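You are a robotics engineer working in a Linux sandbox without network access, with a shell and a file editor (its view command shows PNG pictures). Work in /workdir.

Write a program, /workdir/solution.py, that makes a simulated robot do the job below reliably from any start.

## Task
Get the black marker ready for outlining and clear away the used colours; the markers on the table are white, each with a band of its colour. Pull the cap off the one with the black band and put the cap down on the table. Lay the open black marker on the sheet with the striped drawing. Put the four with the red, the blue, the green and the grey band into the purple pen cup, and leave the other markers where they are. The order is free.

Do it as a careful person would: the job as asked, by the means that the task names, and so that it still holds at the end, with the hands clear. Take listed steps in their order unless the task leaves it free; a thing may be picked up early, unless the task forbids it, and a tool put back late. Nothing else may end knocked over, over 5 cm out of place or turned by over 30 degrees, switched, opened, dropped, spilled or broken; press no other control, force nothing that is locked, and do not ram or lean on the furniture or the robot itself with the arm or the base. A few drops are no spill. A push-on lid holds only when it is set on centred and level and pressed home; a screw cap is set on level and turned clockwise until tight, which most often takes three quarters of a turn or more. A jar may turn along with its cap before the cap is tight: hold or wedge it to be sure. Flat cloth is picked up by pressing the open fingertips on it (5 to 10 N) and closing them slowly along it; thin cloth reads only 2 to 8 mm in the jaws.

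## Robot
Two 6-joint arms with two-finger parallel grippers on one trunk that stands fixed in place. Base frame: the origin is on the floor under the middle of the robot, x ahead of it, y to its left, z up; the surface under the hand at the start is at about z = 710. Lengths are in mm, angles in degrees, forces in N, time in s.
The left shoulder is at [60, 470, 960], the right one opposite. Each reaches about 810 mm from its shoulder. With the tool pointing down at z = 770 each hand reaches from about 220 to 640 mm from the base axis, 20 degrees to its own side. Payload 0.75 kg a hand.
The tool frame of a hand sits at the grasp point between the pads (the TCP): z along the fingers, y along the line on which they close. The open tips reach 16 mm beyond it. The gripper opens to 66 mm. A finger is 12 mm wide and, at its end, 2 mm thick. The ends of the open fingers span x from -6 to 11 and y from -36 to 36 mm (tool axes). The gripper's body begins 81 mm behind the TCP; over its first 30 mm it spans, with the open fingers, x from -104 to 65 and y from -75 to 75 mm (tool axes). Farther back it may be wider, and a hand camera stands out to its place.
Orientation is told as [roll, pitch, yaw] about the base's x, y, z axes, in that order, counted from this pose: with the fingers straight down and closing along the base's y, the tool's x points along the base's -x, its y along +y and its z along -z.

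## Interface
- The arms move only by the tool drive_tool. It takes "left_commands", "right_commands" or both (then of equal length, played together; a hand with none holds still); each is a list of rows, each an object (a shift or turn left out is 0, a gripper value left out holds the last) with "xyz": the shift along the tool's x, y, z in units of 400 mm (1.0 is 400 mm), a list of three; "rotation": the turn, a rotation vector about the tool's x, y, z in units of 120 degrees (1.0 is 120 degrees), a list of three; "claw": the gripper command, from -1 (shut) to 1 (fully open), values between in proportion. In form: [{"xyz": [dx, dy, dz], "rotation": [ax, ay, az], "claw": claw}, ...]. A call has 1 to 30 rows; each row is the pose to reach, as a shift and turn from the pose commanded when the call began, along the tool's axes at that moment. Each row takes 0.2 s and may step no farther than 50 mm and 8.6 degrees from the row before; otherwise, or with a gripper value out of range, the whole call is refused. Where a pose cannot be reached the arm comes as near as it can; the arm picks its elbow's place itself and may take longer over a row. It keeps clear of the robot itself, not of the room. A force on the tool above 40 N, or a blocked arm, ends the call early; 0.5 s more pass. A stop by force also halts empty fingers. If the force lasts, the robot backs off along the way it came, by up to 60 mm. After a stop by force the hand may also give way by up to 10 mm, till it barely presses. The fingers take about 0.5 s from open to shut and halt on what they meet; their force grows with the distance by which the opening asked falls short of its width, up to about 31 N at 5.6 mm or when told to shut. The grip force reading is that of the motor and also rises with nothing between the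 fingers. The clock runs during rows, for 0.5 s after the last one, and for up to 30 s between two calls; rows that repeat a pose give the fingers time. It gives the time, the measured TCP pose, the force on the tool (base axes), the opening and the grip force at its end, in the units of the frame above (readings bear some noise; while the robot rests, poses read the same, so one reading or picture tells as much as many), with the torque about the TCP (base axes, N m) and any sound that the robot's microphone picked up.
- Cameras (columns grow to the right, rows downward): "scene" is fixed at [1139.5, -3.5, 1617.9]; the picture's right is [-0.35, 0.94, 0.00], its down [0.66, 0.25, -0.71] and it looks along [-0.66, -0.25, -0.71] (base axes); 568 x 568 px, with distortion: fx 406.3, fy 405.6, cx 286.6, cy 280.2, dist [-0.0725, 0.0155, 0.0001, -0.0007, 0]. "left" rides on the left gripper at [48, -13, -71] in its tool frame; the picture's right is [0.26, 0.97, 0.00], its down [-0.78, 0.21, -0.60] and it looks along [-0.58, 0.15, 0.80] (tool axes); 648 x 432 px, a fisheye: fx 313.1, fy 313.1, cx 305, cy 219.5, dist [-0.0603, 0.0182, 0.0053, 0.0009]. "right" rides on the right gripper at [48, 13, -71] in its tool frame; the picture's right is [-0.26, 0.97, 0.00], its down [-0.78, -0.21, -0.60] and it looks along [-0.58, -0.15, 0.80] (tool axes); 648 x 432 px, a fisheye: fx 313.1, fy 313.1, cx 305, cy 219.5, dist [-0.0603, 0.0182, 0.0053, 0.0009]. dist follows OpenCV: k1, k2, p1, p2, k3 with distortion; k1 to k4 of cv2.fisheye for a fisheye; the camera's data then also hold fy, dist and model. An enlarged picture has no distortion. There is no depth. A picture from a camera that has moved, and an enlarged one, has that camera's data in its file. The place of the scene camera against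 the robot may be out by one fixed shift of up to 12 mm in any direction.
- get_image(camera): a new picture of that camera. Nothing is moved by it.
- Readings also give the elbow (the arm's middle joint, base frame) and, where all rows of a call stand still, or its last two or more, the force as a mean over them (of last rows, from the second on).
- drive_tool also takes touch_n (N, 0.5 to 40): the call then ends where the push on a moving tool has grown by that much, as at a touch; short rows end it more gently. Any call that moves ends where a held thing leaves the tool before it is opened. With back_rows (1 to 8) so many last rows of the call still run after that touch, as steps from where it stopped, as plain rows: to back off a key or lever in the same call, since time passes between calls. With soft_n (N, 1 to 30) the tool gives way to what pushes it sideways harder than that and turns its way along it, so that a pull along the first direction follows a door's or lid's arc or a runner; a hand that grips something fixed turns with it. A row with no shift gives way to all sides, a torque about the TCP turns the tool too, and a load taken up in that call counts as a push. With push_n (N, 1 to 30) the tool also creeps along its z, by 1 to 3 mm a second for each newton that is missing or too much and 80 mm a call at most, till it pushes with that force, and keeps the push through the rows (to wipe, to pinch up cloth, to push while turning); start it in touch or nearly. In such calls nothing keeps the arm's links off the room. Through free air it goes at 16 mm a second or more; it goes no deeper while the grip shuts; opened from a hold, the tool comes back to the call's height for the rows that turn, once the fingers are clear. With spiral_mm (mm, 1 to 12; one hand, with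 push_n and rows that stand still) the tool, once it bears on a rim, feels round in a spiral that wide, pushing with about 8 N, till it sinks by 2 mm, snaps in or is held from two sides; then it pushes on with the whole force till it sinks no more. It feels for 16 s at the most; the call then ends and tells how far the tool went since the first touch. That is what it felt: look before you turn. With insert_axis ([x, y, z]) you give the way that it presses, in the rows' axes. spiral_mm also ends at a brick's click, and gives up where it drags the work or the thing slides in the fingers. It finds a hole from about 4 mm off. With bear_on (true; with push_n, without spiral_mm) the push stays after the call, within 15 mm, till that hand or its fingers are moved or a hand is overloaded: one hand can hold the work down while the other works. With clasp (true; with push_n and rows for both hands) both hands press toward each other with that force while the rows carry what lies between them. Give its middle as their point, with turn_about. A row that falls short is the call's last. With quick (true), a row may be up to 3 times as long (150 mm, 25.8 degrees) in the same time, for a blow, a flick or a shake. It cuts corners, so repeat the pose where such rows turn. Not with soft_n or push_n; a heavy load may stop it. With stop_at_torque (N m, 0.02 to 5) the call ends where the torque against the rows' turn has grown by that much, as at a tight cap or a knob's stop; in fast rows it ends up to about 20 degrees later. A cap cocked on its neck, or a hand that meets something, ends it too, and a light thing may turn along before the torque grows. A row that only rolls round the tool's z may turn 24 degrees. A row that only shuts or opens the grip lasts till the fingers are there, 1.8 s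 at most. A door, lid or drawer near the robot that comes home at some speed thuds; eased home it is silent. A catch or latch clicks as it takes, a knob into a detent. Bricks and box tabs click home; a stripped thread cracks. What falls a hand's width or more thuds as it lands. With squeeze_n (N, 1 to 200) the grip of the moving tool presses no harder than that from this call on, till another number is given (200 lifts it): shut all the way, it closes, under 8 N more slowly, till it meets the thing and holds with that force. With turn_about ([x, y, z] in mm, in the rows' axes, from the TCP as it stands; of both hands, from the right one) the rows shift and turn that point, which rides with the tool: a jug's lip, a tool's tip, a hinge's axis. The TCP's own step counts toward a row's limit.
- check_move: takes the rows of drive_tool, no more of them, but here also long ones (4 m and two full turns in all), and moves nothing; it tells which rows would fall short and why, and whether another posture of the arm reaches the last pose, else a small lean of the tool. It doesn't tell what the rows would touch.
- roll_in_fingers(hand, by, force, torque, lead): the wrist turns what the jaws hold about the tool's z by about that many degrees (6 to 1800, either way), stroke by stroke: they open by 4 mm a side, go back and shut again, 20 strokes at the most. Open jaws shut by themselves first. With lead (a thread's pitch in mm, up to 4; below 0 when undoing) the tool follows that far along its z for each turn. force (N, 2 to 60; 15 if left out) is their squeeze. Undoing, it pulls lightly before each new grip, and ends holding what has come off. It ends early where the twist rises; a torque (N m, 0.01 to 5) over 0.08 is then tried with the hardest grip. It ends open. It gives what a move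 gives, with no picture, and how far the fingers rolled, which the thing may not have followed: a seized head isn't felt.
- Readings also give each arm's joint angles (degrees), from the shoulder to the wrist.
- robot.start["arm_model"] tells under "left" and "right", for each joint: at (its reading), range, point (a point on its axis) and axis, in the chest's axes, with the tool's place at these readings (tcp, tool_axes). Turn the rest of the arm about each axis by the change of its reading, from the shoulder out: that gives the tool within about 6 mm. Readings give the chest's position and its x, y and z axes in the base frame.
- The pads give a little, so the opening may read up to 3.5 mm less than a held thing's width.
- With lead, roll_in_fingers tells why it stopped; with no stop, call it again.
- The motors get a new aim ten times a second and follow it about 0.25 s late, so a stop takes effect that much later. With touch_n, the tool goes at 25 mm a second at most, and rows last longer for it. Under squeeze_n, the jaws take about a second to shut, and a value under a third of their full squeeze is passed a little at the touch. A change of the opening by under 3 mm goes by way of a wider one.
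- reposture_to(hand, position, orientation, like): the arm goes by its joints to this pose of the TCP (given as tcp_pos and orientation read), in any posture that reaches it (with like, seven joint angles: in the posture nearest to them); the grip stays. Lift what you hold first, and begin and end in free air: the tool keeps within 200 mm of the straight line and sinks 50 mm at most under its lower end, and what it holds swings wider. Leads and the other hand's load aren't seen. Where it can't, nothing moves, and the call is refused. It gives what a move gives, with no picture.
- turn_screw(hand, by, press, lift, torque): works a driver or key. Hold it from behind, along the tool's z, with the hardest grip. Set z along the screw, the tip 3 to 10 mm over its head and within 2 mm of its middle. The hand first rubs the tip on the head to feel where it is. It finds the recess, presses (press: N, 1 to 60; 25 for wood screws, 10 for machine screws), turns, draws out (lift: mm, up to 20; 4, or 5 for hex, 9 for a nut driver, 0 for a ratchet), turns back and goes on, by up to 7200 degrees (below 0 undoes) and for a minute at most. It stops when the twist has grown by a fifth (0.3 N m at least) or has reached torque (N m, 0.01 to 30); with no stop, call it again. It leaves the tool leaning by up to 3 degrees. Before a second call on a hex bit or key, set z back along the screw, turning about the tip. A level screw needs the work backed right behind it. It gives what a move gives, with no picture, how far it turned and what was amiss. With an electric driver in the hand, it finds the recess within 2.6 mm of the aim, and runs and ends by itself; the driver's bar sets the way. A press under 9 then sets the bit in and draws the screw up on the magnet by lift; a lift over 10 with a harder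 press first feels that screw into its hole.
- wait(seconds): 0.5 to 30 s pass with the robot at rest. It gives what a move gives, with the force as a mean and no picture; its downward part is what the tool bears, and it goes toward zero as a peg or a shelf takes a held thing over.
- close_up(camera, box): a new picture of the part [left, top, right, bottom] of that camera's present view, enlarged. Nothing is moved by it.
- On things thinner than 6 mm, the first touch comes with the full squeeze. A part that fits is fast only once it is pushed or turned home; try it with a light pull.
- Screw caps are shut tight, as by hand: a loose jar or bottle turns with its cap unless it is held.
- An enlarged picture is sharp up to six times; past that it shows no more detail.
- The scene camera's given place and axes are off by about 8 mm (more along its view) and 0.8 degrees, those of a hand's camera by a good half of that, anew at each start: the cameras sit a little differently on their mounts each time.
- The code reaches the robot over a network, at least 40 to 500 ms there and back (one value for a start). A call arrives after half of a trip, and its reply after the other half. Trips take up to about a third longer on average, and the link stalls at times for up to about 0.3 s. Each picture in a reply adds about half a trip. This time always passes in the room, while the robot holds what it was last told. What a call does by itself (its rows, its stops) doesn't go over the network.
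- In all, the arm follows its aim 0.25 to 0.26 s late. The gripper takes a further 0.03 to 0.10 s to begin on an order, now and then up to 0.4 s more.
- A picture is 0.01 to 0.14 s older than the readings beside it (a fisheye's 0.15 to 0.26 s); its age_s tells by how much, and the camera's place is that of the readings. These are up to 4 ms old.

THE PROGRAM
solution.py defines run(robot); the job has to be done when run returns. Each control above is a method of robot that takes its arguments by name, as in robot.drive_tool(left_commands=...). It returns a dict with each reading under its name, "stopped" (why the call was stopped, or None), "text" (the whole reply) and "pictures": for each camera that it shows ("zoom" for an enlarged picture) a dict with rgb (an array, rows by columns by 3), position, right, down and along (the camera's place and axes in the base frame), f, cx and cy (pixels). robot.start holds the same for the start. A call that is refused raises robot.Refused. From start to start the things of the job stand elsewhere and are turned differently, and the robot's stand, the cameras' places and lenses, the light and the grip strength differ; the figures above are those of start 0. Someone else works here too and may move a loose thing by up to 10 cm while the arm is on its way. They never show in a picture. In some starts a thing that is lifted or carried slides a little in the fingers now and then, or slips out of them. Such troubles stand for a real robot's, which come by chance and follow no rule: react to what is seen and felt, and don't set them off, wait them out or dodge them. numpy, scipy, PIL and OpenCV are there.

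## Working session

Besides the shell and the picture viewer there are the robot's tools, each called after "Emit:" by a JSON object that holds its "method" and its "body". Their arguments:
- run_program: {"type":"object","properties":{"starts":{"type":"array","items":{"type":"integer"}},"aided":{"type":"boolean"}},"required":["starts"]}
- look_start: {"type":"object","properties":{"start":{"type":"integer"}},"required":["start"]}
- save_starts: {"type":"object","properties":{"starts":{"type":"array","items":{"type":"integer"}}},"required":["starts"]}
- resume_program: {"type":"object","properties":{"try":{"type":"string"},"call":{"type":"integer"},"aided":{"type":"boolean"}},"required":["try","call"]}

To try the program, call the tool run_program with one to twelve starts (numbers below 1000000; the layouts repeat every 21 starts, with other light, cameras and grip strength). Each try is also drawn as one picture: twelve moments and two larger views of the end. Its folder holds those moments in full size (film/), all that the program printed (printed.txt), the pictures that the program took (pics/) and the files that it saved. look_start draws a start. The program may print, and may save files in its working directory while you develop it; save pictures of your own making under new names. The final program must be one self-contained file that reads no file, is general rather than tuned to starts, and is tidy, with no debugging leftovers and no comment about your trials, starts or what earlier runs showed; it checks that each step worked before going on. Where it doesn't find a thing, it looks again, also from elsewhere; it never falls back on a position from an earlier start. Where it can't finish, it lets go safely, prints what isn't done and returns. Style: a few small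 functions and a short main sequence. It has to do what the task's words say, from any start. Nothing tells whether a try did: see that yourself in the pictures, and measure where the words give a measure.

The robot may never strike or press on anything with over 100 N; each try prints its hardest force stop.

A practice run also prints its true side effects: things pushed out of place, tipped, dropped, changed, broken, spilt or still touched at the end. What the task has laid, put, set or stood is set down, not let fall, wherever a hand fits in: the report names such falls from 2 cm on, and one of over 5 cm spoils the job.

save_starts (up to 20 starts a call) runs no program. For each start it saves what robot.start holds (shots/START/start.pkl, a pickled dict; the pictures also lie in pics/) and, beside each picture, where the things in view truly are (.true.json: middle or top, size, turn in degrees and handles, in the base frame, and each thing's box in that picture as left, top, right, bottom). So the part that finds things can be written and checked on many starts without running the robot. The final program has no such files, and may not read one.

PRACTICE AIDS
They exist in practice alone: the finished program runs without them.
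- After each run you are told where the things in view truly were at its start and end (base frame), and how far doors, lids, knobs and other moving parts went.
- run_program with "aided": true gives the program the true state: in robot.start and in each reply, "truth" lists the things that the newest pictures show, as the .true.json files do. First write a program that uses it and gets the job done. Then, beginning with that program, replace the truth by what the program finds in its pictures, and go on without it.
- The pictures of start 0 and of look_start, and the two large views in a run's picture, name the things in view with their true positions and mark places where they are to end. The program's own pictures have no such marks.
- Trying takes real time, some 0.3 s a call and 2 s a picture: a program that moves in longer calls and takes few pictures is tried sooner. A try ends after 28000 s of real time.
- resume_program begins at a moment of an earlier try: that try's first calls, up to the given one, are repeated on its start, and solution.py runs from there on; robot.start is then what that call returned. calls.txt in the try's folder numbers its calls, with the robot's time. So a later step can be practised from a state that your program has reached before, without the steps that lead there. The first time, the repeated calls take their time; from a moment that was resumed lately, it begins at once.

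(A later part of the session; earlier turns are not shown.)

```bash
cd /workdir; cat solution.py | sed -n 1,420p
```

```text
"""Uncap the black marker, lay it on the striped drawing and put four used markers into the pen cup."""
from dataclasses import dataclass, field, replace
from functools import partial
from itertools import compress, product
from operator import itemgetter

import cv2
import numpy as np
from scipy import ndimage
from scipy.optimize import least_squares
from scipy.spatial import ConvexHull, KDTree
from scipy.spatial.transform import Rotation

HANDS = ('left', 'right')
USED = ('blue', 'grey', 'red', 'green')
UP = np.array([0., 0., 1.])
TABLE = 710.
AXIS = TABLE + 6                 # height of a lying marker's axis
TAIL, MIDDLE, TIP = -96., -30., 36.    # places on a marker, counted from its band toward the cap
CUP_FOOT, CUP_RIM, CUP_HEIGHT = 33., 43., 98.
SHEET = (297., 210.)
BY_CAP, BY_TAIL, BY_BARREL = 21., -76., (-4., -20., -40., -58., -76.)    # places to hold a marker
PULL = 45.                       # how far the cap is drawn
INLAND = 100.                    # what falls this far from the table's edge stays on the table
HIGH = TABLE + 150               # clear of all that stands on the table
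AREA = np.array([[190., -560.], [720., 560.]])    # the part of the table within reach
PLATFORM = (160., 835.)          # x and z of the edge that the arms stand behind
# A band against the white beside it, in log colour: brightness, red over green, blue over green.
BANDS = {'black': (-1.45, 0, .03), 'blue': (-.41, -.2, .37), 'red': (-.88, 1.11, -.03),
         'green': (-.88, -1.2, -.15), 'grey': (-.24, -.01, -.02)}

SHOULDER = {'left': np.array([60., 470., 960.]), 'right': np.array([60., -470., 960.])}
UPPER_ARM, FOREARM, WRIST, CROOK = 305.9, 300., 200., 11.3
FLANGE = np.array([[0., 0, 1], [0, 1, 0], [-1, 0, 0]])
JOINT_LOW = np.array([-170, -60, 36, -170, 14, -170])
JOINT_HIGH = np.array([170, 68, 150, 170, 122, 170])
DOWN = np.diag([-1., 1., -1.])


class Trouble(Exception):
    """A step did not work; the job goes on after a fresh look."""


class Stopped(Trouble):
    """The robot ended a move early."""


class Hopeless(Trouble):
    """Another go at the step would change nothing."""


# ---------------------------------------------------------------- geometry

def unit(v):
    return np.asarray(v, float) / np.linalg.norm(v)


def rot(axis, degrees):
    return cv2.Rodrigues(unit(axis) * np.radians(degrees))[0]


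def heading(degrees):
    return np.array([np.cos(np.radians(degrees)), np.sin(np.radians(degrees)), 0.])


def pose(R, p):
    T = np.eye(4)
    T[:3, :3], T[:3, 3] = R, p
    return T


def apply(T, points):
    return np.asarray(points) @ T[:3, :3].T + T[:3, 3]


def shifted(T, by):
    return pose(T[:3, :3], T[:3, 3] + by)


def circle(centre, radius, n=24):
    return centre + radius * np.array([heading(a) for a in np.arange(n) * 360 / n])


def forward(hand, q):
    """Tool pose for the six joint angles."""
    a, b = np.radians([q[1] + CROOK, q[1] + q[2]])
    wrist = rot(UP, q[0]) @ [UPPER_ARM * np.sin(a) + FOREARM * np.sin(b), 0,
                             UPPER_ARM * np.cos(a) + FOREARM * np.cos(b)]
    R = (rot(UP, q[0]) @ rot([0, 1, 0], q[1] + q[2] - 90)
         @ Rotation.from_euler('XYX', q[3:], degrees=True).as_matrix() @ FLANGE)
    return pose(R, SHOULDER[hand] + wrist + WRIST * R[:, 2])


def joints(hand, T):
    """The six joint angles for a tool pose, with the elbow up."""
    def corner(a, b, c):
        return np.degrees(np.arccos(np.clip((a * a + b * b - c * c) / (2 * a * b), -1, 1)))
    x, y, z = T[:3, 3] - WRIST * T[:3, 2] - SHOULDER[hand]
    span, turn = np.sqrt(x * x + y * y + z * z), np.degrees(np.arctan2(y, x))
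    lift = np.degrees(np.arccos(z / span)) - corner(UPPER_ARM, span, FOREARM) - CROOK
    bend = 180 - corner(UPPER_ARM, FOREARM, span) + CROOK
    W = (rot(UP, turn) @ rot([0, 1, 0], lift + bend - 90)).T @ T[:3, :3] @ FLANGE.T
    wrist = np.arctan2([W[1, 0], np.hypot(W[0, 1], W[0, 2]), W[0, 1]], [-W[2, 0], W[0, 0], W[0, 2]])
    return np.array([turn, lift, bend, *np.degrees(wrist)])


def joint_room(hand, poses):
    """Degrees left to the nearest joint limit over these poses."""
    q = np.array([joints(hand, T) for T in poses])
    return min((q - JOINT_LOW).min(), (JOINT_HIGH - q).min())


# ---------------------------------------------------------------- seeing

@dataclass
class Marker:
    colour: str          # None for the ones that stay
    band: np.ndarray     # middle of the band
    way: np.ndarray      # from the tail toward the cap

    def at(self, s):
        return self.band + np.multiply.outer(s, self.way)

    def points(self):
        return self.at(np.linspace(TAIL + 4, TIP - 4, 18))

    def lies_like(self, other):
        return np.linalg.norm(self.band - other.band) < 15 and self.way @ other.way > .985


def project(cam, points):
    X = (np.asarray(points, float) - cam['position']) @ np.array([cam['right'], cam['down'], cam['along']]).T
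    xy = X[..., :2] / np.maximum(X[..., 2:], 1e-3)
    r = np.linalg.norm(xy, axis=-1, keepdims=True) + 1e-9
    k = cam.get('dist')
    if cam.get('model') == 'fisheye':
        xy = xy * np.arctan(r) / r * np.polyval([*k[::-1], 1], np.arctan(r) ** 2)
    elif k is not None:
        xy = xy * np.polyval([k[4], k[1], k[0], 1], np.minimum(r * r, 2))
    return xy * [cam['f'], cam.get('fy', cam['f'])] + [cam['cx'], cam['cy']]


def hidden(cam):
    return cam.get('hidden', np.zeros(cam['rgb'].shape[:2], bool))


def top_view(cams, low, high):
    """The pictures as one map of the table, a pixel a millimetre: log colour and, fourth, whether it was seen."""
    size = np.round(np.subtract(high, low)).astype(int)[:2]
    x, y = np.meshgrid(*[low[i] + np.arange(2 * size[i]) / 2 - .25 for i in (0, 1)])
    points = np.dstack([x, y, np.full_like(x, AXIS)])
    total = 0
    for cam in cams:
        weight = ndimage.distance_transform_edt(np.pad(~hidden(cam), 1))[1:-1, 1:-1]
        picture = np.dstack([cam['rgb'] * weight[..., None], weight]).astype(np.float32)
        total = total + cv2.remap(picture, project(cam, points).astype(np.float32), None, cv2.INTER_LINEAR)
    total = cv2.resize(total, tuple(size), interpolation=cv2.INTER_AREA)
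    seen = total[..., 3] > .5
    nearest = ndimage.distance_transform_edt(~seen, return_distances=False, return_indices=True)
    rgb = (total[..., :3] / (total[..., 3:] + 1e-6))[tuple(nearest)]
    return np.dstack([np.log(rgb + 8), seen]).astype(np.float32)


def rod_evidence(view):
    """High on a light ridge between two edges that runs along the rows."""
    def beside(a, d):
        return np.roll(a, -d, 0)
    light = cv2.blur(view @ np.float32([1 / 3, 1 / 3, 1 / 3, 0]), (22, 1))
    edge = cv2.blur(cv2.dilate(np.abs(beside(light, 1) - beside(light, -1)), np.ones((3, 1))), (1, 3))
    dark, bright = cv2.erode(light, np.ones((5, 1))), cv2.dilate(light, np.ones((7, 1)))
    best = 0
    for r in (6, 8, 10):
        ridge = bright - np.maximum(beside(dark, -r - 1), beside(dark, r + 1))
        best = np.maximum(best, ridge * np.sqrt(beside(edge, -r) * beside(edge, r)))
    return np.sqrt(best) * (cv2.blur(view[..., 3], (22, 9)) > .9)


def marker_guesses(view):
    """Pixels and directions at which a plain rod has a band, the likeliest first."""
    extent, guesses = np.array(view.shape[1::-1]), []
    for angle in range(0, 180, 4):
        R = rot(UP, angle)[:2, :2]
        size = (np.abs(R) @ extent + [100, 20]).astype(int)
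        A = np.c_[R, extent / 2 - R @ size / 2]
        turned = cv2.warpAffine(view, A, tuple(size), flags=cv2.INTER_LINEAR | cv2.WARP_INVERSE_MAP)
        rod, colour = rod_evidence(turned), cv2.blur(turned, (11, 9))
        for sign in (1, -1):
            v, u = np.nonzero(np.minimum.reduce([np.roll(rod, -sign * s, 1) for s in (-22, -48, -76)]) > .015)

            def along(a, *places):
                return np.stack([a[v, (u + sign * s) % size[0]] for s in places])
            white, band = along(colour, 14, -17, -32, -47, -62, -77)[..., :3], colour[v, u, :3]
            dip = np.linalg.norm(np.maximum(white[:3] - band, 0), axis=2).min(0)
            white[0] = np.where(dip[:, None] > .8, white[1], white[0])      # a black one may have no cap
            uneven = np.abs(white - np.median(white, 0)).mean((0, 2))
            plain = np.ptp(white - white.mean(2, keepdims=True), axis=0).max(1) < .14
            score = along(rod, 20, -22, -48, -76).prod(0) ** .125 * dip / (.04 + uneven) * plain
            peaks = np.zeros(rod.shape, np.float32)
            peaks[v, u] = score
            for i in np.flatnonzero((peaks[v, u] >= cv2.dilate(peaks, np.ones((9, 15)))[v, u]) & (score > .6)):
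                guesses.append((score[i], A @ [u[i], v[i], 1], sign * R[:, 0]))
    return [g[1:] for g in sorted(guesses, key=lambda g: -g[0])]


def strip(view, p, way, first, last, half):
    """The part of a map that lies along a marker, the marker's axis in the middle row."""
    A = np.c_[way, [-way[1], way[0]]]
    return cv2.warpAffine(view, np.c_[A, p + A @ [first, -half]], (last - first + 1, 2 * half + 1),
                          flags=cv2.INTER_LINEAR | cv2.WARP_INVERSE_MAP, borderMode=cv2.BORDER_REPLICATE)


def centre_marker(view, p, way):
    """Turn a guess till its edges are sharpest, and put it on the middle of the band."""
    def sharpness(w):
        return np.abs(np.diff(strip(view, p, w, -85, 28, 9)[..., :3].mean((1, 2)))).sum()
    for _ in range(2):
        way = max((rot(UP, a)[:2, :2] @ way for a in np.arange(-4, 4.1, .5)), key=sharpness)
        near = strip(view, p, way, -24, 24, 11)[..., :3]
        change = near - np.median(np.r_['1', near[:, :14], near[:, -14:]], 1, keepdims=True)
        band = np.median(change[8:15, 21:28], (0, 1))
        depth = change @ unit(band + 1e-6)
        alike = np.clip(2 * depth / np.linalg.norm(band + 1e-6), 0, 1) * (depth > .9 * np.linalg.norm(change, axis=2))
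        fit = cv2.blur(alike, (13, 13))[6:17, 18:31]
        across, along = ndimage.center_of_mass(np.maximum(fit - .85 * fit.max(), 0) + 1e-9)
        p = p + (along - 6) * way + (across - 5) * np.array([-way[1], way[0]])
    return p, way


def band_colour(view, p, way, uncapped):
    """The band's colour against the white, or None where this is no plain white rod with a band."""
    def slopes(part):
        return np.diff(cv2.blur(part[..., :3].mean(2), (9, 1)), axis=0)

    def hue(part):
        return (part[..., :3] - part[..., :3].mean(2, keepdims=True))[5:-5].mean(0)

    def stain(part):
        return np.percentile(np.linalg.norm(hue(part) - np.median(hue(barrel), 0), axis=1), 90)

    def likeness(part):
        return (profile @ slopes(part) / (np.linalg.norm(slopes(part), axis=0) * np.linalg.norm(profile) + 1e-9)).mean()

    def share(part):
        return (profile @ slopes(part)).mean() / (profile @ profile + 1e-9)
    barrel, cap, beyond = (strip(view, p, way, *ends, 8) for ends in ((-85, -11), (11, 27), (-126, -108)))
    profile = np.median(slopes(barrel), 1)
    rod = np.abs(profile).sum() > .45 and stain(barrel) < .1 and share(beyond) < .5 and barrel[4:-4, :, 3].mean() > .9
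    capped = likeness(cap) > .3 and stain(cap) < .15
    line = strip(view, p, way, -32, 22, 3)[..., :3].mean(0)
    r, g, b = line[29:36].mean(0) - np.mean([line[:22].mean(0), line[42:].mean(0)][:1 + capped], 0)
    colour = np.array([(r + g + b) / 3, r - g, b - g])
    name = colour_name(colour)
    if name == 'grey':                       # so faint that a shadow can pass for it
        capped = capped and likeness(cap) > .65 and share(cap) > .45
    if uncapped and name == 'black':         # it may lie on stripes
        return colour if rod and likeness(barrel) > .65 else None
    banded = min(r, g, b) < -.1 and (name or np.ptp([r, g, b]) > .15)
    return colour if rod and capped and banded and likeness(barrel) > .8 else None


def colour_name(colour):
    for name, known in BANDS.items():
        strength = colour @ known / np.dot(known, known)
        if (.7 if name == 'black' else .45) < strength < 1.8 and unit(colour) @ unit(known) > .94:
            return name
    return None


def find_markers(view, low, eye, uncapped):
    """The markers in a map whose corner lies at low, the clearest first; the black one may be uncapped."""
    found, tested = [], 0

    def taken(p, way):
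        points = Marker(None, np.r_[p + low[:2], AXIS], np.r_[way, 0]).points()
        return any((np.linalg.norm(points[:, None] - m.points(), axis=2).min(1) < 9).mean() > .3 for m in found)
    for p, way in marker_guesses(view):
        if tested < 120 and not taken(p, way):
            tested += 1
            p, way = centre_marker(view, p, way)
            colour = band_colour(view, p, way, uncapped)
            if colour is not None and not taken(p, way):
                marker = Marker(colour_name(colour), np.r_[p + low[:2], AXIS], np.r_[way, 0])
                sight = eye - marker.band
                marker.band = marker.at(5 * (sight @ marker.way) / sight[2])    # the band's top was seen
                found.append(marker)
    return found


def cup_outline(foot):
    return np.r_[circle(foot, CUP_FOOT, 48), circle(foot + CUP_HEIGHT * UP, CUP_RIM, 48)]


def find_cup(cam):
    """The middle of the cup's foot, from the outline of a large purple patch and the purple next to it."""
    def outline(foot):
        return (project(cam, cup_outline(foot)) @ ways.T).max(0)

    def misfit(foot):
        return np.r_[((ends * ways).sum(1) - outline(foot))[clear], foot[2] - TABLE] * scale
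    r, g, b = np.log(cv2.GaussianBlur(cam['rgb'], (0, 0), 1) + 8.).transpose(2, 0, 1)
    magenta = (r + b) / 2 - g
    purple = (magenta > .24) & (np.abs(r - b) < .3 + magenta / 2) & ~hidden(cam)
    pixels, labels = np.argwhere(purple)[:, ::-1], ndimage.label(ndimage.binary_dilation(purple))[0][purple]
    blind = ndimage.binary_dilation(hidden(cam), iterations=3, border_value=1)
    places = np.array(list(product(*[np.arange(*AREA[:, i], 10) for i in (0, 1)], [TABLE])))
    middles, ways = project(cam, places + CUP_HEIGHT / 2 * UP), circle(0, 1)[:, :2]
    for label in np.argsort(-np.bincount(labels, minlength=1))[:3]:
        patch = labels == label
        if patch.sum() < 150:
            break
        guess = places[np.argmin(np.linalg.norm(middles - pixels[patch].mean(0), axis=1))]
        scale = np.linalg.norm(guess + CUP_HEIGHT / 2 * UP - cam['position']) / cam['f']
        for margin in (14, 6, 0):
            ends = pixels[patch][np.argmax(pixels[patch] @ ways.T, 0)]
            clear = ~blind[ends[:, 1], ends[:, 0]]
            fit = least_squares(misfit, guess, loss='soft_l1')
            patch = (labels == label) | (pixels @ ways.T < outline(fit.x) + margin / scale).all(1)
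        if clear.sum() >= 10 and np.abs(fit.fun).mean() < 2 + scale and np.linalg.norm(fit.x - guess) < 60:
            return np.r_[fit.x[:2], TABLE]
    return None


def in_line_with_cup(point, eye, cup):
    """Whether what seems to lie at this point may stand in the cup instead."""
    ray = point + np.outer(np.arange(40, 111, 10), (eye - point) / (eye - point)[2])
    return np.linalg.norm((ray - cup)[:, :2], axis=1).min() < CUP_RIM + 8


def find_sheet(view, low):
    """The pose of the sheet: the rectangle that holds the most of the stripes and of the paper's lilac tint."""
    hue, seen = view[..., [0, 2]] - view[..., 1:2], view[..., 3]
    striped = cv2.blur(np.float32(hue - cv2.blur(hue, (21, 21)) < -.15), (31, 31)).min(2) > .12
    tint = hue.mean(2) - np.median(hue.mean(2)[seen > 0])
    paper = np.where(tint < .2, np.clip(tint / .03 - 1, -1, 1), 0)
    evidence = np.float32(np.where(striped & (cv2.blur(tint, (21, 21)) < .25), 3, paper) * seen)
    evidence = cv2.resize(evidence, None, fx=.25, fy=.25, interpolation=cv2.INTER_AREA)
    best = (.45, None)
    for angle in range(0, 180, 4):
        window = np.zeros((101, 101), np.float32)
        cv2.fillConvexPoly(window, np.int32(cv2.boxPoints(((50, 50), np.divide(SHEET, 4), angle))), 1)
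        score = cv2.filter2D(evidence, -1, window / window.sum(), borderType=cv2.BORDER_CONSTANT)
        _, top, _, place = cv2.minMaxLoc(score)
        if top > best[0]:
            best = (top, pose(rot(UP, angle), [*(np.add(place, .5) * 4 + low[:2]), TABLE]))
    return best[1]


def sheet_points(sheet, share=1.):
    """A grid over this share of the sheet's length and width."""
    grid = product(np.linspace(-.5, .5, 16) * share, repeat=2)
    return apply(sheet, [[x * SHEET[0], y * SHEET[1], 6] for x, y in grid])


def bare_table(view, low, things):
    """Points of the plain stretches that no edge parts from the space between these things."""
    edges = cv2.morphologyEx(cv2.GaussianBlur(view, (0, 0), 1.5), cv2.MORPH_GRADIENT, np.ones((3, 3))).max(2) > .03
    labels, _ = ndimage.label(ndimage.distance_transform_edt(~edges * view[..., 3]) > 12)
    between = cv2.fillConvexPoly(np.zeros(labels.shape, np.uint8), cv2.convexHull(np.int32(things - low)), 1)
    chosen = np.unique(labels[cv2.erode(between, np.ones((41, 41))) > 0])
    points = np.argwhere(np.isin(labels, chosen[chosen > 0])[::10, ::10])[:, ::-1] * 10 + low
    return points[KDTree(things).query(points)[0] < 160]


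# ---------------------------------------------------------------- planning

@dataclass
class World:
    markers: list
    cup: np.ndarray = None       # middle of its foot
    sheet: np.ndarray = None     # pose
    table: np.ndarray = None     # x and y of places that are known to be table
    cap: np.ndarray = None       # where the black cap was left
    put: set = field(default_factory=set)    # the colours that were set down where they belong
    last: dict = field(default_factory=dict)     # where a thing was last seen or handled

    def inset(self, points):
        """How far inside the known table each of these points lies."""
        edges = ConvexHull(self.table).equations
        return -(points[..., :2] @ edges[:, :2].T + edges[:, 2]).max(-1)

    def on_sheet(self, points, margin):
        """Whether each of these points lies over the sheet, taken so much wider."""
        return (np.abs(apply(np.linalg.inv(self.sheet), points)[:, :2]) < np.divide(SHEET, 2) + margin).all(1)

    def obstacles(self, without=None):
        """Balls (x, y, z, radius) that the hands must keep out of."""
        parts = [(m.points(), 7) for m in self.markers if without is None or m.colour != without.colour]
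        parts.append(([[PLATFORM[0], y, PLATFORM[1]] for y in range(-600, 601, 20)], 15))
        if self.cap is not None:
            parts.append(([self.cap], 18))
        if self.cup is not None:
            parts += [(circle(self.cup + z * UP, CUP_FOOT + z / 8, 16), 10) for z in range(10, 131, 20)]
        return np.concatenate([np.c_[points, np.full(len(points), radius)] for points, radius in parts])


@dataclass
class Grasp:
    """A hold across a marker near one end; the fingers tilt toward the other, free end."""
    hand: str
    place: float
    tilt: float
    roll: float
    opening: float = 26.
    cost: float = 0.

    def free_end(self):
        return TAIL if self.place > MIDDLE else TIP

    def pose(self, marker):
        free = marker.way * np.sign(self.free_end())
        return self.holding(marker.at(self.place), free, np.cross(UP, free), self.roll)

    def holding(self, point, free, across, roll=0):
        R = np.c_[-free, across, np.cross(-free, across)] @ rot([1, 0, 0], roll) @ rot([0, 1, 0], -self.tilt)
        return pose(R, point - R @ [1, 0, 11 + abs(self.tilt) / 12])

    def over_cup(self, foot, way, lean):
        """The pose that has the free end at foot and the top leaning away from the hand."""
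        up = rot(np.cross(UP, way), lean) @ UP
        return self.holding(foot + abs(self.free_end() - self.place) * up, -up, -np.cross(UP, way))
```

```bash
cd /workdir; cat solution.py | sed -n 420,800p
```

```text
        return self.holding(foot + abs(self.free_end() - self.place) * up, -up, -np.cross(UP, way))


def backed(T, by):
    return shifted(T, -by * T[:3, 2])


def hand_boxes(gap):
    """Fingers, rail, camera, housing and wrist as pairs of opposite corners in the tool frame."""
    y = gap / 2
    return np.array([[[-8, -y - 6, 5], [10, y + 6, 17]], [[-15, -y - 15, -20], [17, y + 15, 5]],
                     [[-27, -y - 24, -81], [27, y + 24, -20]], [[-25, -75, -110], [25, 75, -81]],
                     [[25, -30, -100], [65, 30, -68]], [[-104, -28, -150], [-25, 28, -98]],
                     [[-38, -45, -240], [38, 45, -110]]])


def hand_points(gap):
    return np.array([p for low, high in hand_boxes(gap) for p in product(*np.linspace(low, high, 3).T)])


def clearance(poses, gap, obstacles):
    boxes = hand_boxes(gap)
    points = np.array([apply(np.linalg.inv(T), obstacles[:, :3]) for T in poses])[:, :, None]
    outside = np.maximum(np.maximum(boxes[:, 0] - points, points - boxes[:, 1]), 0)
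    return (np.linalg.norm(outside, axis=3).min((0, 2)) - obstacles[:, 3]).min()


def fitted(grasp, marker, obstacles):
    """The grasp with its opening and cost at this marker, or None where it is out of reach or has no room."""
    T = grasp.pose(marker)
    path = [shifted(T, height * UP) for height in (0, 30, 65, 100)]
    room = joint_room(grasp.hand, path[::2])
    if room > 2:
        for opening in (36, 26, 21)[abs(grasp.roll) > 15:]:
            free = clearance(path, opening, obstacles)
            if free > 2:
                cost = (abs(grasp.tilt - 22) / 15 + (grasp.roll / 9) ** 2 + ((36 - opening) / 9) ** 2
                        + max(0, 10 - room) / 3 + max(0, 12 - free) / 4)
                return replace(grasp, opening=opening, cost=cost)
    return None


def grasps(marker, obstacles, hands, places, tilts, rolls=(0, -12, 12)):
    """The ways to take this marker, the best first."""
    options = [fitted(Grasp(*g), marker, obstacles) for g in product(hands, places, tilts, rolls)]
    return sorted((g for g in options if g), key=lambda g: g.cost)


def way_inland(grasp, marker, world):
    """The shift, first up and then level, that takes the held marker low and away from the table's edge."""
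    obstacles = world.obstacles(marker)
    shifts = np.vstack([30 * UP, *(circle(height * UP, far) for height, far in product((30, 65), (40, 80, 120)))])
    inset = world.inset(marker.at([grasp.place, MIDDLE]) + shifts[:, None]).min(1)
    gains = np.minimum(inset, INLAND) - np.linalg.norm(shifts, axis=1) / 5 - shifts[:, 2] / 5
    for i in np.argsort(-gains)[:np.sum(gains > gains[0])]:
        steps = np.linspace(shifts[i] * UP, shifts[i], 7)[1:]
        path, swept = [shifted(grasp.pose(marker), s) for s in steps], np.vstack(marker.points() + steps[:, None])
        if (joint_room(grasp.hand, path) > 2 and clearance(path, 14, obstacles) > 10
                and (KDTree(swept).query(obstacles[:, :3])[0] - obstacles[:, 3]).min() > 15):
            return shifts[i]
    return shifts[0]


def cup_path(grasp, cup, way, lean):
    """The poses over the cup and at its bottom."""
    return [grasp.over_cup(foot, way, lean) for foot in (cup + 150 * UP, cup + 18 * UP - 19 * way)]


def cup_entry(grasp, world):
    """The best (cost, way, lean) to bring the held marker into the cup, or None."""
    options, obstacles = [], World([]).obstacles()
    for angle, lean in product(range(-150, 151, 15), (15, 5)):
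        path = cup_path(grasp, world.cup, heading(angle), lean)
        room = joint_room(grasp.hand, path)
        if room > 2 and grasp.tilt + lean > 20 and clearance(path, 26, obstacles) > 10:
            cost = abs(angle) / 90 + (15 - lean) / 10 + max(0, 12 - room) / 3 + max(0, 35 - grasp.tilt - lean) / 10
            options.append((cost, heading(angle), lean))
    return min(options, key=itemgetter(0), default=None)


def plan_clearing(marker, world):
    """(cost, grasp) for the best grasp that also reaches into the cup, or None."""
    options = []
    for grasp in grasps(marker, world.obstacles(marker), HANDS, (BY_CAP, BY_TAIL), (12, 22, 32, 40)):
        if not options or grasp.cost < min(o[0] for o in options):
            entry = cup_entry(grasp, world)
            options += [(grasp.cost + entry[0], grasp)] if entry else []
    return min(options, key=itemgetter(0), default=None)


def plan_uncapping(marker, world):
    """(cost, barrel grasp, cap grasp) for the two hands at the marker where it lies, or None."""
    reach = max(np.linalg.norm((marker.at(MIDDLE) - shoulder)[:2]) for shoulder in SHOULDER.values())
    if reach > 740 or world.on_sheet(marker.at([TAIL, TIP + PULL]), 0).any():
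        return None
    options, obstacles, tilts = [], world.obstacles(marker), (22, 32, 40)
    holder = min(HANDS, key=lambda hand: np.linalg.norm(world.sheet[:3, 3] - SHOULDER[hand]))
    caps = grasps(marker, obstacles, [hand for hand in HANDS if hand != holder], [BY_CAP], tilts)
    for cap in caps[:4]:
        if fitted(cap, replace(marker, band=marker.at(PULL)), obstacles):
            busy = apply(cap.pose(marker), hand_points(cap.opening))
            crowded = np.r_[obstacles, np.c_[busy, np.full(len(busy), 25)]]
            options += [(barrel.cost + cap.cost, barrel, cap)
                        for barrel in grasps(marker, crowded, [holder], [BY_TAIL], tilts)]
    return min(options, key=itemgetter(0), default=None)


def free_spots(marker, world):
    """Poses of the marker on bare table, from the middle between the arms outward."""
    things = np.r_[world.obstacles(marker)[:, :3], sheet_points(world.sheet, .95)]
    spots = [replace(marker, band=np.array([x, y, AXIS]), way=heading(a)) for x, y, a in product(
        np.arange(*AREA[:, 0], 25), np.arange(-300, 301, 25), range(0, 360, 20))]
    points = np.array([spot.at(np.linspace(TAIL, TIP + PULL, 12))[:, :2] for spot in spots])
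    free = (world.inset(points).min(1) > 15) & (KDTree(things[:, :2]).query(points)[0].min(1) > 28)
    return sorted(compress(spots, free), key=lambda spot: np.linalg.norm(spot.at(MIDDLE) - [400, 0, AXIS]))


def astray(spot):
    """How a marker may come to lie that is laid at this spot."""
    return [replace(spot, band=spot.band + 5 * heading(a), way=rot(UP, turn) @ spot.way)
            for a, turn in ((45, 5), (135, -5), (225, 5), (315, -5))]


def plan_shift(marker, world, plan_next):
    """(grasp, spot) to lay the marker where plan_next finds a way on, or None."""
    obstacles, options = world.obstacles(marker), []
    places = BY_BARREL if marker.colour == 'black' and world.cap is not None else (*BY_BARREL, BY_CAP)
    picks = grasps(marker, obstacles, HANDS, places, (-25, -12, 0, 12, 22, 32, 40, 47), range(-33, 34, 11))[:36]
    for spot in free_spots(marker, world) if picks else []:
        ways = [(pick.cost + laying.cost, pick) for pick in picks if (laying := fitted(pick, spot, obstacles))]
        if ways and not spot.lies_like(marker) and (plan := plan_next(spot, world)):
            cost, pick = min(ways, key=itemgetter(0))
            near_edge = max(0, 80 - world.inset(spot.at([TAIL, TIP + PULL])).min()) / 8
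            narrow = 4 * sum(plan_next(near, world) is None for near in astray(spot))
            options.append((cost + 2 * plan[0] + near_edge + narrow, pick, spot))
        if options and min(o[0] for o in options) < 4 + len(options) / 5:
            break
    return min(options, key=itemgetter(0))[1:] if options else None


def sheet_spot(grasp, marker, world):
    """(cost, spot) in the middle of the sheet that this grasp reaches best, or None."""
    options, obstacles = [], world.obstacles(marker)
    for way in circle(0, 1):
        spot = replace(marker, band=np.r_[world.sheet[:2, 3], AXIS] + 35 * way, way=way)
        if laying := fitted(grasp, spot, obstacles):
            options.append((laying.cost + abs(way @ world.sheet[:3, 1]), spot))
    return min(options, key=itemgetter(0), default=None)


def plan_laying(marker, world):
    """(cost, grasp) for the best grasp of the open marker that also reaches the sheet, or None."""
    options = [(grasp.cost + spot[0], grasp)
               for grasp in grasps(marker, world.obstacles(marker), HANDS, BY_BARREL, (0, 12, 22, 32, 40))[:20]
               if (spot := sheet_spot(grasp, marker, world))]
    return min(options, key=itemgetter(0), default=None)


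def look_poses(grasp, marker, world):
    """Poses from which the hand's camera looks along the marker, first from the end that the hand is to take."""
    near = -44 * np.sign(grasp.free_end())
    poses = [backed(Grasp(grasp.hand, place, tilt, 0).pose(marker), 75 + 2 * tilt)
             for place, tilt in product((near, -near), (12, 25, 0, 40))]
    return [T for T in poses if joint_room(grasp.hand, [T]) > 2 and clearance([T], 66, world.obstacles()) > 15]


def viewpoints(hand, target, count, steepest=.5):
    """Tool poses from which the hand's camera sees the target, as unlike each other as they can be."""
    poses = []
    for yaw, tilt, spin, distance in product(range(0, 360, 30), (0, 20, 40), range(0, 360, 45), (260, 360, 460)):
        R = rot(UP, yaw) @ rot([0, 1, 0], -tilt) @ DOWN @ rot(UP, spin)
        sight = R @ unit([-.33, 0, 1])
        T = pose(R, target - distance * sight - R @ [48, 0, -71])
        if -sight[2] > steepest and T[2, 3] > HIGH + 20 and min(T[0, 3], backed(T, WRIST)[0, 3]) > 230:
            poses.append(T)
    q = np.reshape([joints(hand, T) for T in poses], (-1, 6))
    easy = ((q - JOINT_LOW).min(1) > 8) & ((JOINT_HIGH - q).min(1) > 8) & (np.abs(q[:, 3]) < 100) & (q[:, 2] > 50)
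    poses, q = np.array(poses)[easy], q[easy] * [3, 3, 3, 1, 1, 1]
    if not len(q):
        return []
    chosen = [np.argmin(np.linalg.norm(q - q.mean(0), axis=1))]
    while len(chosen) < min(count, len(q)):
        chosen.append(np.argmax(np.linalg.norm(q[:, None] - q[chosen], axis=2).min(1)))
    return poses[sorted(chosen, key=lambda i: q[i, 5])]


# ---------------------------------------------------------------- the robot

def camera_pose(cam):
    return pose(np.c_[cam['right'], cam['down'], cam['along']], cam['position'])


def placed(cam, T):
    return dict(cam, right=T[:3, 0], down=T[:3, 1], along=T[:3, 2], position=T[:3, 3])


def nudge(x):
    return pose(Rotation.from_rotvec(x[3:], degrees=True).as_matrix(), x[:3])


class Arm:
    """One arm in true poses: its errors are six joint offsets and the shift and turn of its camera."""

    def __init__(self, robot, hand, readings):
        self.robot, self.hand, self.readings = robot, hand, readings
        self.errors = np.zeros(12)
        self.held = None             # the grasp, and the marker as it lay
        self.heard = ''

    def read(self, name):
        return self.readings[f'{self.hand}_{name}']

    def read_pose(self):
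        R = Rotation.from_euler('xyz', self.read('orientation'), degrees=True).as_matrix()
        return pose(R @ DOWN, self.read('tcp_pos'))

    def pose(self):
        return forward(self.hand, joints(self.hand, self.read_pose()) + self.errors[:6])

    def holds(self):
        return 6 < self.read('finger_gap') < 17

    def drive(self, rows):
        reply = self.robot.drive_tool(**{f'{self.hand}_commands': rows})
        self.readings.update(reply)
        self.heard += str(reply.get('heard', ''))
        if self.held and not self.holds():
            self.held = None
            raise Trouble(f'the marker slipped out of the {self.hand} hand')
        if reply['stopped']:
            raise Stopped(f'the {self.hand} arm {reply["stopped"]}')

    def follow(self, path):
        """Go through these poses from where the hand is, in rows that are short enough."""
        def step(A, B):
            D = np.linalg.inv(A) @ B
            return np.r_[D[:3, 3], Rotation.from_matrix(D[:3, :3]).as_rotvec(degrees=True)]
        poses = [self.read_pose()]
        for T in path:
            start = poses[-1]
            d = step(start, forward(self.hand, joints(self.hand, T) - self.errors[:6]))
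            n = int(max(np.linalg.norm(d[:3]) / 35, np.linalg.norm(d[3:]) / 7)) + 1
            poses += [start @ nudge(d * i / n) for i in range(1, n + 1)]
        for i in range(0, len(poses) - 1, 20):
            steps = [step(poses[i], T) for T in poses[i + 1:i + 21]]
            self.drive([{'xyz': list(d[:3] / 400), 'rotation': list(d[3:] / 120)} for d in steps])

    def settle(self, T, within=2.):
        for _ in range(4):
            self.follow([T])
            miss = np.linalg.norm(self.pose()[:3, 3] - T[:3, 3])
            if miss < within:
                return
        if miss > 20:
            raise Trouble(f'the {self.hand} hand did not get to its place')

    def travel(self, T, cup=None):
        """Go by the joints and high over the table; with the cup's place given, high only near the cup."""
        body = hand_points(self.read('finger_gap'))
        if self.held:
            grasp, marker = self.held
            body = np.r_[body, apply(np.linalg.inv(grasp.pose(marker)), marker.points())]

        def above(P):
            points = apply(P, body)
            away = 0 if cup is None else np.linalg.norm(points[:, :2] - cup[:2], axis=1) - 160
            floor = HIGH - np.clip(np.minimum(away, points[:, 0] - PLATFORM[0] - 40), 0, 100)
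            return shifted(P, max(0, (floor - points[:, 2]).max()) * UP)
        for tries_left in (2, 1, 0):
            first, last = joints(self.hand, above(self.pose())), joints(self.hand, above(T))
            n = int(np.abs(last - first).sum() / 7) + 2
            try:
                self.follow([above(forward(self.hand, q)) for q in np.linspace(first, last, n)])
                return self.settle(T, 5.)
            except Stopped:          # the friction of a stretched arm can read like a push
                if not tries_left or self.read('joint angles')[3] > 70:
                    raise

    def rise(self, by):
        self.follow([shifted(self.pose(), by * UP)])

    def ease_off(self, by):
        """Creep up till the joints' friction gives and the hand has truly risen by this much."""
        goal = self.pose()[2, 3] + by
        for _ in range(25):
            if self.pose()[2, 3] >= goal:
                break
            self.rise(1)

    def lower(self, top, bottom, step):
        """Go down from top toward bottom till the hand is there or rests on something; return the height left."""
        self.settle(top)
        slope = (top - bottom)[:3, 3] / (top - bottom)[2, 3]
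        heights, friction = [self.pose()[2, 3] - bottom[2, 3]], [4., 11.]
        while heights[-1] > 1.5:
            aim = bottom[:3, 3] + slope * max(heights[-1] - step, 0)
            self.follow([pose(bottom[:3, :3], [*(aim + self.pose()[:3, 3])[:2] / 2, aim[2]])])
            heights.append(self.pose()[2, 3] - bottom[2, 3])
            push = self.read('force')[2]
            if heights[-2] - heights[-1] > 1:        # only a moving arm shows its whole friction
                friction.append(push)
            if push > max(np.median(friction), 4) + 4 or len(heights) > 8 and heights[-9] - heights[-1] < 1.2:
                self.rise(5)
                break
        return heights[-1]

    def jaws(self, opening):
        start = self.read('finger_gap')
        self.drive([{'claw': float(np.clip(gap / 33 - 1, -1, 1))} for gap in np.linspace(start, opening, 5)[1:]])

    def park(self):
        """Fold the arm back over the platform, out of the scene camera's view of the table."""
        inward = -70 if self.hand == 'left' else 70
        T = forward(self.hand, [inward, -30, 115, 0, 85, 0])
        if np.linalg.norm(self.pose()[:3, 3] - T[:3, 3]) > 30:
            self.travel(T)

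    def picture(self, box=None):
        """A picture from the hand's camera at rest and at its true place, with the fingers marked as hidden."""
        self.readings.update(self.robot.wait(seconds=.8))
        if box is None:
            cam = self.robot.get_image(camera=self.hand)['pictures'][self.hand]
        else:
            cam = self.robot.close_up(camera=self.hand, box=box)['pictures']['zoom']
        T = self.pose()
        cam = placed(cam, T @ nudge(self.errors[6:]) @ np.linalg.inv(self.read_pose()) @ camera_pose(cam))
        mask = np.zeros(cam['rgb'].shape[:2], np.uint8)
        for side, back in product((-1, 1), range(0, 88, 8)):
            corners = [[1 + a * (6 + .3 * d), side * (self.read('finger_gap') / 2 + b * min(2 + .36 * d, 24)), 17 - d]
                       for a, b, d in product((-1, 1), (0, 1), (back, back + 8))]
            outline = np.clip(project(cam, apply(T, corners)), -9999, 9999).astype(np.int32)
            cv2.fillConvexPoly(mask, cv2.convexHull(outline), 1)
        cam['hidden'] = cv2.dilate(mask, np.ones((25, 25))) > 0
        if box is None:
            v, u = np.indices(mask.shape)
            cam['hidden'] |= np.hypot(u - cam['cx'], v - cam['cy']) > .98 * cam['f']
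        return cam


class Scene:
    """The fixed camera; its errors are a shift and a turn."""

    def __init__(self, robot):
        self.robot, self.errors = robot, np.zeros(6)

    def corrected(self, cam):
        T = camera_pose(cam)
        return placed(cam, pose(nudge(self.errors)[:3, :3] @ T[:3, :3], T[:3, 3] + self.errors[:3]))

    def picture(self):
        return self.corrected(self.robot.get_image(camera='scene')['pictures']['scene'])

    def close_up(self, whole, points, margin):
        pixels, size = project(whole, points), np.array(whole['rgb'].shape[1::-1]) - 1
        half = np.ptp(pixels, axis=0).max() / 2 + margin
        middle = np.clip((pixels.min(0) + pixels.max(0)) / 2, half, size - half)
        box = [int(edge) for edge in (*(middle - half), *(middle + half))]
        return self.corrected(self.robot.close_up(camera='scene', box=box)['pictures']['zoom'])

    def table(self):
        """The camera's place, and a map of the table made from enlarged pictures."""
        whole, tile = self.picture(), (AREA[1] - AREA[0]) / [2, 4]
        corners = np.array([[*(AREA[0] + c * tile), AXIS] for c in product((0, 1), (0, 1))])
        parts = [self.close_up(whole, corners + [*(index * tile), 0], 3) for index in product(range(2), range(4))]
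        return whole['position'], top_view(parts, *AREA)

    def cup(self):
        whole = self.picture()
        rough = find_cup(whole)
        return None if rough is None else find_cup(self.close_up(whole, cup_outline(rough), 25))


class Rig:
    """The scene camera, both arms and what is known of the table."""

    def __init__(self, robot):
        readings = dict(robot.start)
        self.arms = {hand: Arm(robot, hand, readings) for hand in HANDS}
        self.robot, self.scene, self.world = robot, Scene(robot), World([])

    def park(self):
```

```bash
cd /workdir; cat solution.py | sed -n 800,1140p
```

```text
    def park(self):
        for arm in self.arms.values():
            arm.park()


# ---------------------------------------------------------------- calibration

def features(view):
    """Places and descriptors of the details that lie flat on the table, which leaves out the cup."""
    magenta = cv2.blur(view[..., [0, 2]].mean(2) - view[..., 1], (21, 21)) > .25
    usable = cv2.erode(np.uint8(view[..., 3]), np.ones((9, 9))) > cv2.dilate(np.uint8(magenta), np.ones((21, 21)))
    grey = np.uint8(np.clip(np.exp(view[..., :3]).mean(2), 0, 255))
    keys, descriptors = cv2.SIFT_create(contrastThreshold=.012).detectAndCompute(grey, np.uint8(usable))
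    return np.array([[*(key.pt + AREA[0]), AXIS] for key in keys]), descriptors


def matched(first, second):
    """The places of the same details in two maps."""
    if min(len(first[0]), len(second[0])) > 10:
        pairs = [(first[0][m.queryIdx], second[0][m.trainIdx])
                 for m, other in cv2.BFMatcher().knnMatch(first[1], second[1], k=2) if m.distance < .8 * other.distance]
        pairs = np.array([(a, b) for a, b in pairs if np.linalg.norm(a - b) < 130])
        if len(pairs) > 10:
            agree = cv2.estimateAffine2D(pairs[:, 0, :2].copy(), pairs[:, 1, :2].copy(), ransacReprojThreshold=3)[1]
            if agree is not None and agree.sum() > 10:
                return pairs[agree.ravel() > 0]
    return np.zeros((0, 2, 3))


def fit_errors(sights, eye):
    """The errors of the scene camera and both arms under which all saw the details at the same places."""
    def landing(origin, ways):
        return (origin + ways * (TABLE + 2 - origin[2]) / ways[:, 2:])[:, :2]

    def misfit(x):
        errors, parts = dict(zip(HANDS, x[6:].reshape(2, 12))), []
        for hand, T, camera, pairs in sights:
            true = forward(hand, joints(hand, T) + errors[hand][:6]) @ nudge(errors[hand][6:]) @ np.linalg.inv(T)
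            origin = apply(true, camera)
            parts.append(landing(origin, apply(true, pairs[:, 0]) - origin)
                         - landing(eye + x[:3], (pairs[:, 1] - eye) @ nudge(x[:6])[:3, :3].T))
        return np.r_[np.concatenate(parts).ravel(), 2 * x / usual]
    usual = np.r_[np.repeat([8, .8], 3), np.tile(np.repeat([.7, 2, 4.5, .4], 3), 2)]
    fit = least_squares(misfit, np.zeros(30), loss='soft_l1', x_scale=usual)
    return fit.x, np.abs(fit.fun).mean()


def calibrate(rig):
    """Let both hands and the scene camera look at the same details, and take out their errors."""
    rig.park()
    eye, view = rig.scene.table()
    before, sights = features(view), []
    if not len(before[0]):
        raise Trouble('the scene camera sees no details on the table')
    for arm in rig.arms.values():
        for T in viewpoints(arm.hand, np.median(before[0], axis=0), 7):
            arm.travel(T)
            cam = arm.picture([130, 0, 480, 300])
            pairs = matched(features(top_view([cam], *AREA)), before)
            if len(pairs):
                sights.append((arm.hand, arm.pose(), cam['position'], pairs))
        arm.park()
    again = matched(before, features(rig.scene.table()[1]))
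    if len(again) < len(before[0]) / 4 or np.abs(again[:, 0] - again[:, 1]).mean() > 1:
        raise Trouble('something was moved while the cameras were compared')
    if any(sum(sight[0] == hand for sight in sights) < 4 for hand in HANDS):
        raise Trouble('the hands see too few of the details on the table')
    errors, misfit = fit_errors(sights, eye)
    if misfit > .8:
        raise Trouble('the cameras do not agree')
    rig.scene.errors, rig.arms['left'].errors, rig.arms['right'].errors = np.split(errors, [6, 18])
    return True


# ---------------------------------------------------------------- looking

def markers_in(cam, middle, world):
    """The markers that a hand's picture shows round this place."""
    low = np.round(middle[:2]) - 190
    return find_markers(top_view([cam], low, low + 380), low, cam['position'], world.cap is not None)


def of_colour(colour, markers):
    return next((m for m in markers if m.colour == colour), None)


def search(rig, name, find):
    """Look over the table with the hands' cameras, first where the thing last was and behind the cup."""
    world, places = rig.world, [np.array([x, y, AXIS]) for x, y in product((290, 430, 570), range(-420, 421, 140))]
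    likely = [world.last[name]] if name in world.last else []
    if world.cup is not None:
        likely.append(world.cup + 110 * unit((world.cup - rig.scene.picture()['position']) * [1, 1, 0]))
    first = likely[0] if likely else np.mean(places, 0)
    for place in likely + sorted(places, key=lambda place: np.linalg.norm(place - first)):
        arm = rig.arms['left' if place[1] > 0 else 'right']
        for T in viewpoints(arm.hand, place, 3, .85):
            arm.jaws(66)
            arm.travel(T)
            found = find(arm.picture(), place)
            if found is not None:
                arm.park()
                return found
        arm.park()
    raise Hopeless(f'the {name} is nowhere to be seen')


def survey(rig):
    """Take stock of the table, with the arms out of the scene camera's way."""
    rig.park()
    world, (eye, view) = rig.world, rig.scene.table()
    world.cup, world.sheet = rig.scene.cup(), find_sheet(view, AREA[0])
    if world.cup is None:
        world.cup = search(rig, 'cup', lambda cam, _: find_cup(cam))
    if world.sheet is None:
        world.sheet = search(rig, 'sheet', lambda cam, _: find_sheet(top_view([cam], *AREA), AREA[0]))
    world.markers = [m for m in find_markers(view, AREA[0], eye, world.cap is not None)
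                     if not in_line_with_cup(m.band, eye, world.cup)]
    world.last.update({f'{m.colour} marker': m.at(MIDDLE) for m in world.markers},
                      cup=world.cup, sheet=world.sheet[:3, 3])
    things = np.vstack([*world.last.values(), *(m.points() for m in world.markers), sheet_points(world.sheet, .8)])
    world.table = np.r_[things[:, :2], bare_table(view, AREA[0], things[:, :2])]


def locate(rig, colour):
    """The marker of this colour, from the last survey or else from a search."""
    if not of_colour(colour, rig.world.markers):
        rig.world.markers.append(
            search(rig, f'{colour} marker', lambda cam, place: of_colour(colour, markers_in(cam, place, rig.world))))
    return of_colour(colour, rig.world.markers)


def sight(rig, grasp, marker):
    """The marker as this hand sees it from near by, or else as the scene camera sees it once more."""
    arm = rig.arms[grasp.hand]
    arm.jaws(66)
    for T in look_poses(grasp, marker, rig.world)[:3]:
        arm.travel(T)
        seen = markers_in(arm.picture(), marker.at(MIDDLE), rig.world)
        if found := of_colour(marker.colour, [m for m in seen if m.lies_like(marker)]):
            return found
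    survey(rig)
    found = of_colour(marker.colour, rig.world.markers)
    if marker.colour in rig.world.put or not found or not found.lies_like(marker):
        raise Trouble(f'the {marker.colour} marker is not where it was')
    return found


# ---------------------------------------------------------------- handling

def tips_height(arm):
    return apply(arm.pose(), hand_points(arm.read('finger_gap')))[:, 2].min() - TABLE


def come_down(rig, grasp, marker, height=-12, step=2.5):
    """Bring the hand down at the marker's place till it rests on the table or is at this height."""
    arm, T = rig.arms[grasp.hand], grasp.pose(marker)
    arm.travel(shifted(T, 65 * UP), rig.world.cup)
    cup = rig.scene.cup()
    if cup is not None and np.linalg.norm(cup - rig.world.cup) > 20:
        raise Trouble('the cup was moved')
    arm.settle(shifted(T, 35 * UP), 3.)
    arm.lower(shifted(T, 18 * UP), shifted(T, height * UP), step)
    rig.world.last[f'{marker.colour} marker'] = marker.at(MIDDLE)


def take(rig, grasp, marker):
    """Set the open fingers on the table round the marker and shut them."""
    arm = rig.arms[grasp.hand]
    arm.jaws(grasp.opening)
    come_down(rig, grasp, marker)
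    if not -12 < tips_height(arm) < 7:
        raise Trouble(f'the {arm.hand} fingers did not come down on the table')
    if grasp.roll:           # the lower finger leaves the table as it closes in
        arm.jaws(18)
        arm.lower(arm.pose(), shifted(grasp.pose(marker), -12 * UP), 2.5)
    if rig.world.on_sheet(apply(arm.pose(), [[0, -20, 16], [0, 20, 16]]), 10).any():
        arm.ease_off(1.5)    # fingers that shut on the paper would pinch it up
    arm.jaws(0)
    if not arm.holds():
        raise Trouble(f'the {arm.hand} hand did not get the {marker.colour} marker')
    arm.held = grasp, marker


def lift(rig, arm):
    """Lift the held marker a little, and bring it away from the table's edge before it goes higher."""
    start, way = arm.pose(), way_inland(*arm.held, rig.world)
    arm.settle(shifted(start, way * UP), 6.)
    arm.follow([shifted(start, way)])


def pick(rig, grasp, marker):
    take(rig, grasp, sight(rig, grasp, marker))
    lift(rig, rig.arms[grasp.hand])


def let_go(arm):
    arm.held = None
    arm.jaws(max(28, arm.read('finger_gap')))
    arm.rise(45)


def lay(rig, grasp, spot):
    """Set the held marker down at this spot."""
    if rig.world.on_sheet(spot.points(), 0).any():
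        come_down(rig, grasp, spot, 8, 6)    # paper slides away from under a marker that is pressed on it
    else:
        come_down(rig, grasp, spot)
    let_go(rig.arms[grasp.hand])


def shift(rig, marker, plan_next):
    """Lay the marker at a free spot from which the job can go on."""
    plan = plan_shift(marker, rig.world, plan_next)
    if plan is None:
        raise Hopeless(f'the {marker.colour} marker lies out of reach')
    grasp, spot = plan
    pick(rig, grasp, marker)
    lay(rig, grasp, spot)


def put_in_cup(rig, grasp):
    """Stand the held marker in the cup, after a last look at where the cup is."""
    arm, world = rig.arms[grasp.hand], rig.world
    for _ in range(4):
        entry = cup_entry(grasp, world)
        if entry is None:
            break
        arm.travel(cup_path(grasp, world.cup, *entry[1:])[0], world.cup)
        cup = rig.scene.cup()
        if cup is None:          # the arm hides it
            cup = world.cup
        moved, world.cup = np.linalg.norm(cup - world.cup) > 10, cup
        if not moved and arm.lower(*cup_path(grasp, cup, *entry[1:]), 6) < 30:
            arm.held = None
            arm.jaws(28)
            arm.follow([shifted(backed(arm.pose(), 35), 15 * UP)])
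            return
    raise Trouble('the marker could not be brought into the cup')


def pull_cap(rig, barrel, cap, marker):
    """Hold the marker down by its tail, draw the cap off with the other hand and leave the cap on the table."""
    holder, puller = rig.arms[barrel.hand], rig.arms[cap.hand]
    seen = sight(rig, cap, marker)
    puller.park()
    take(rig, barrel, sight(rig, barrel, marker))
    take(rig, cap, seen)
    start, puller.heard = puller.pose(), ''
    try:
        puller.follow([shifted(start, s * seen.way + UP) for s in np.linspace(0, PULL, 16)[1:]])
        puller.settle(shifted(start, PULL * seen.way + UP), 4.)
    finally:
        drawn = (puller.pose() - start)[:3, 3] @ seen.way
        if 'pop' in puller.heard or drawn > PULL - 10 and puller.holds() and holder.holds():
            rig.world.cap = seen.at(BY_CAP + drawn)
    if rig.world.cap is None or drawn < PULL - 10:
        raise Trouble('the cap did not come clear of the marker')
    let_go(puller)
    puller.park()
    lift(rig, holder)


def free_hands(rig):
    """Lay back what is still held, and open the hands."""
    for arm in rig.arms.values():
        if arm.held and arm.pose()[2, 3] > TABLE + 35:
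            if (cup := rig.scene.cup()) is not None:
                rig.world.cup = cup
            lay(rig, *arm.held)
        elif arm.read('finger_gap') < 20:
            let_go(arm)


# ---------------------------------------------------------------- the job

def clear_away(colour, rig):
    """One go at putting this marker into the cup; True once it was put there and is off the table."""
    survey(rig)
    if colour in rig.world.put and not of_colour(colour, rig.world.markers):
        return True
    marker = locate(rig, colour)
    if plan := plan_clearing(marker, rig.world):
        pick(rig, plan[1], marker)
        rig.world.put.discard(colour)
        put_in_cup(rig, plan[1])
        rig.world.put.add(colour)
    else:
        shift(rig, marker, plan_clearing)
    return False


def make_ready(rig):
    """One go at uncapping the black marker and laying it on the sheet; True once it is seen lying there."""
    survey(rig)
    world, marker = rig.world, locate(rig, 'black')
    if 'black' in world.put and world.on_sheet(marker.points(), 0).all():
        return True
    world.put.discard('black')
    planner = plan_uncapping if world.cap is None else plan_laying
    plan = planner(marker, world)
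    if plan is None:
        shift(rig, marker, planner)
        return False
    (pull_cap if world.cap is None else pick)(rig, *plan[1:], marker)
    spot = sheet_spot(plan[1], marker, world)
    if spot is None:
        raise Trouble('the sheet is out of reach')
    lay(rig, plan[1], spot[1])
    world.put.add('black')
    return False


def withdraw(rig):
    rig.park()
    return True


def persist(rig, step):
    """Repeat a step, each time with empty hands, till it finds its work done."""
    for _ in range(8):
        try:
            free_hands(rig)
            if step(rig):
                return True
        except (Trouble, rig.robot.Refused) as trouble:
            print(trouble)
            if isinstance(trouble, Hopeless):
                break
    return False


def run(robot):
    rig = Rig(robot)
    steps = {f'put the {colour} marker into the cup': partial(clear_away, colour) for colour in USED}
    steps['uncap the black marker and lay it on the sheet'] = make_ready
    if persist(rig, calibrate):
        for _ in range(2):       # what was in a marker's way may be gone by the second round
            steps = {name: step for name, step in steps.items() if not persist(rig, step)}
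    persist(rig, withdraw)
    print('Not done: ' + '; '.join(steps) if steps else 'The job is done.')
```

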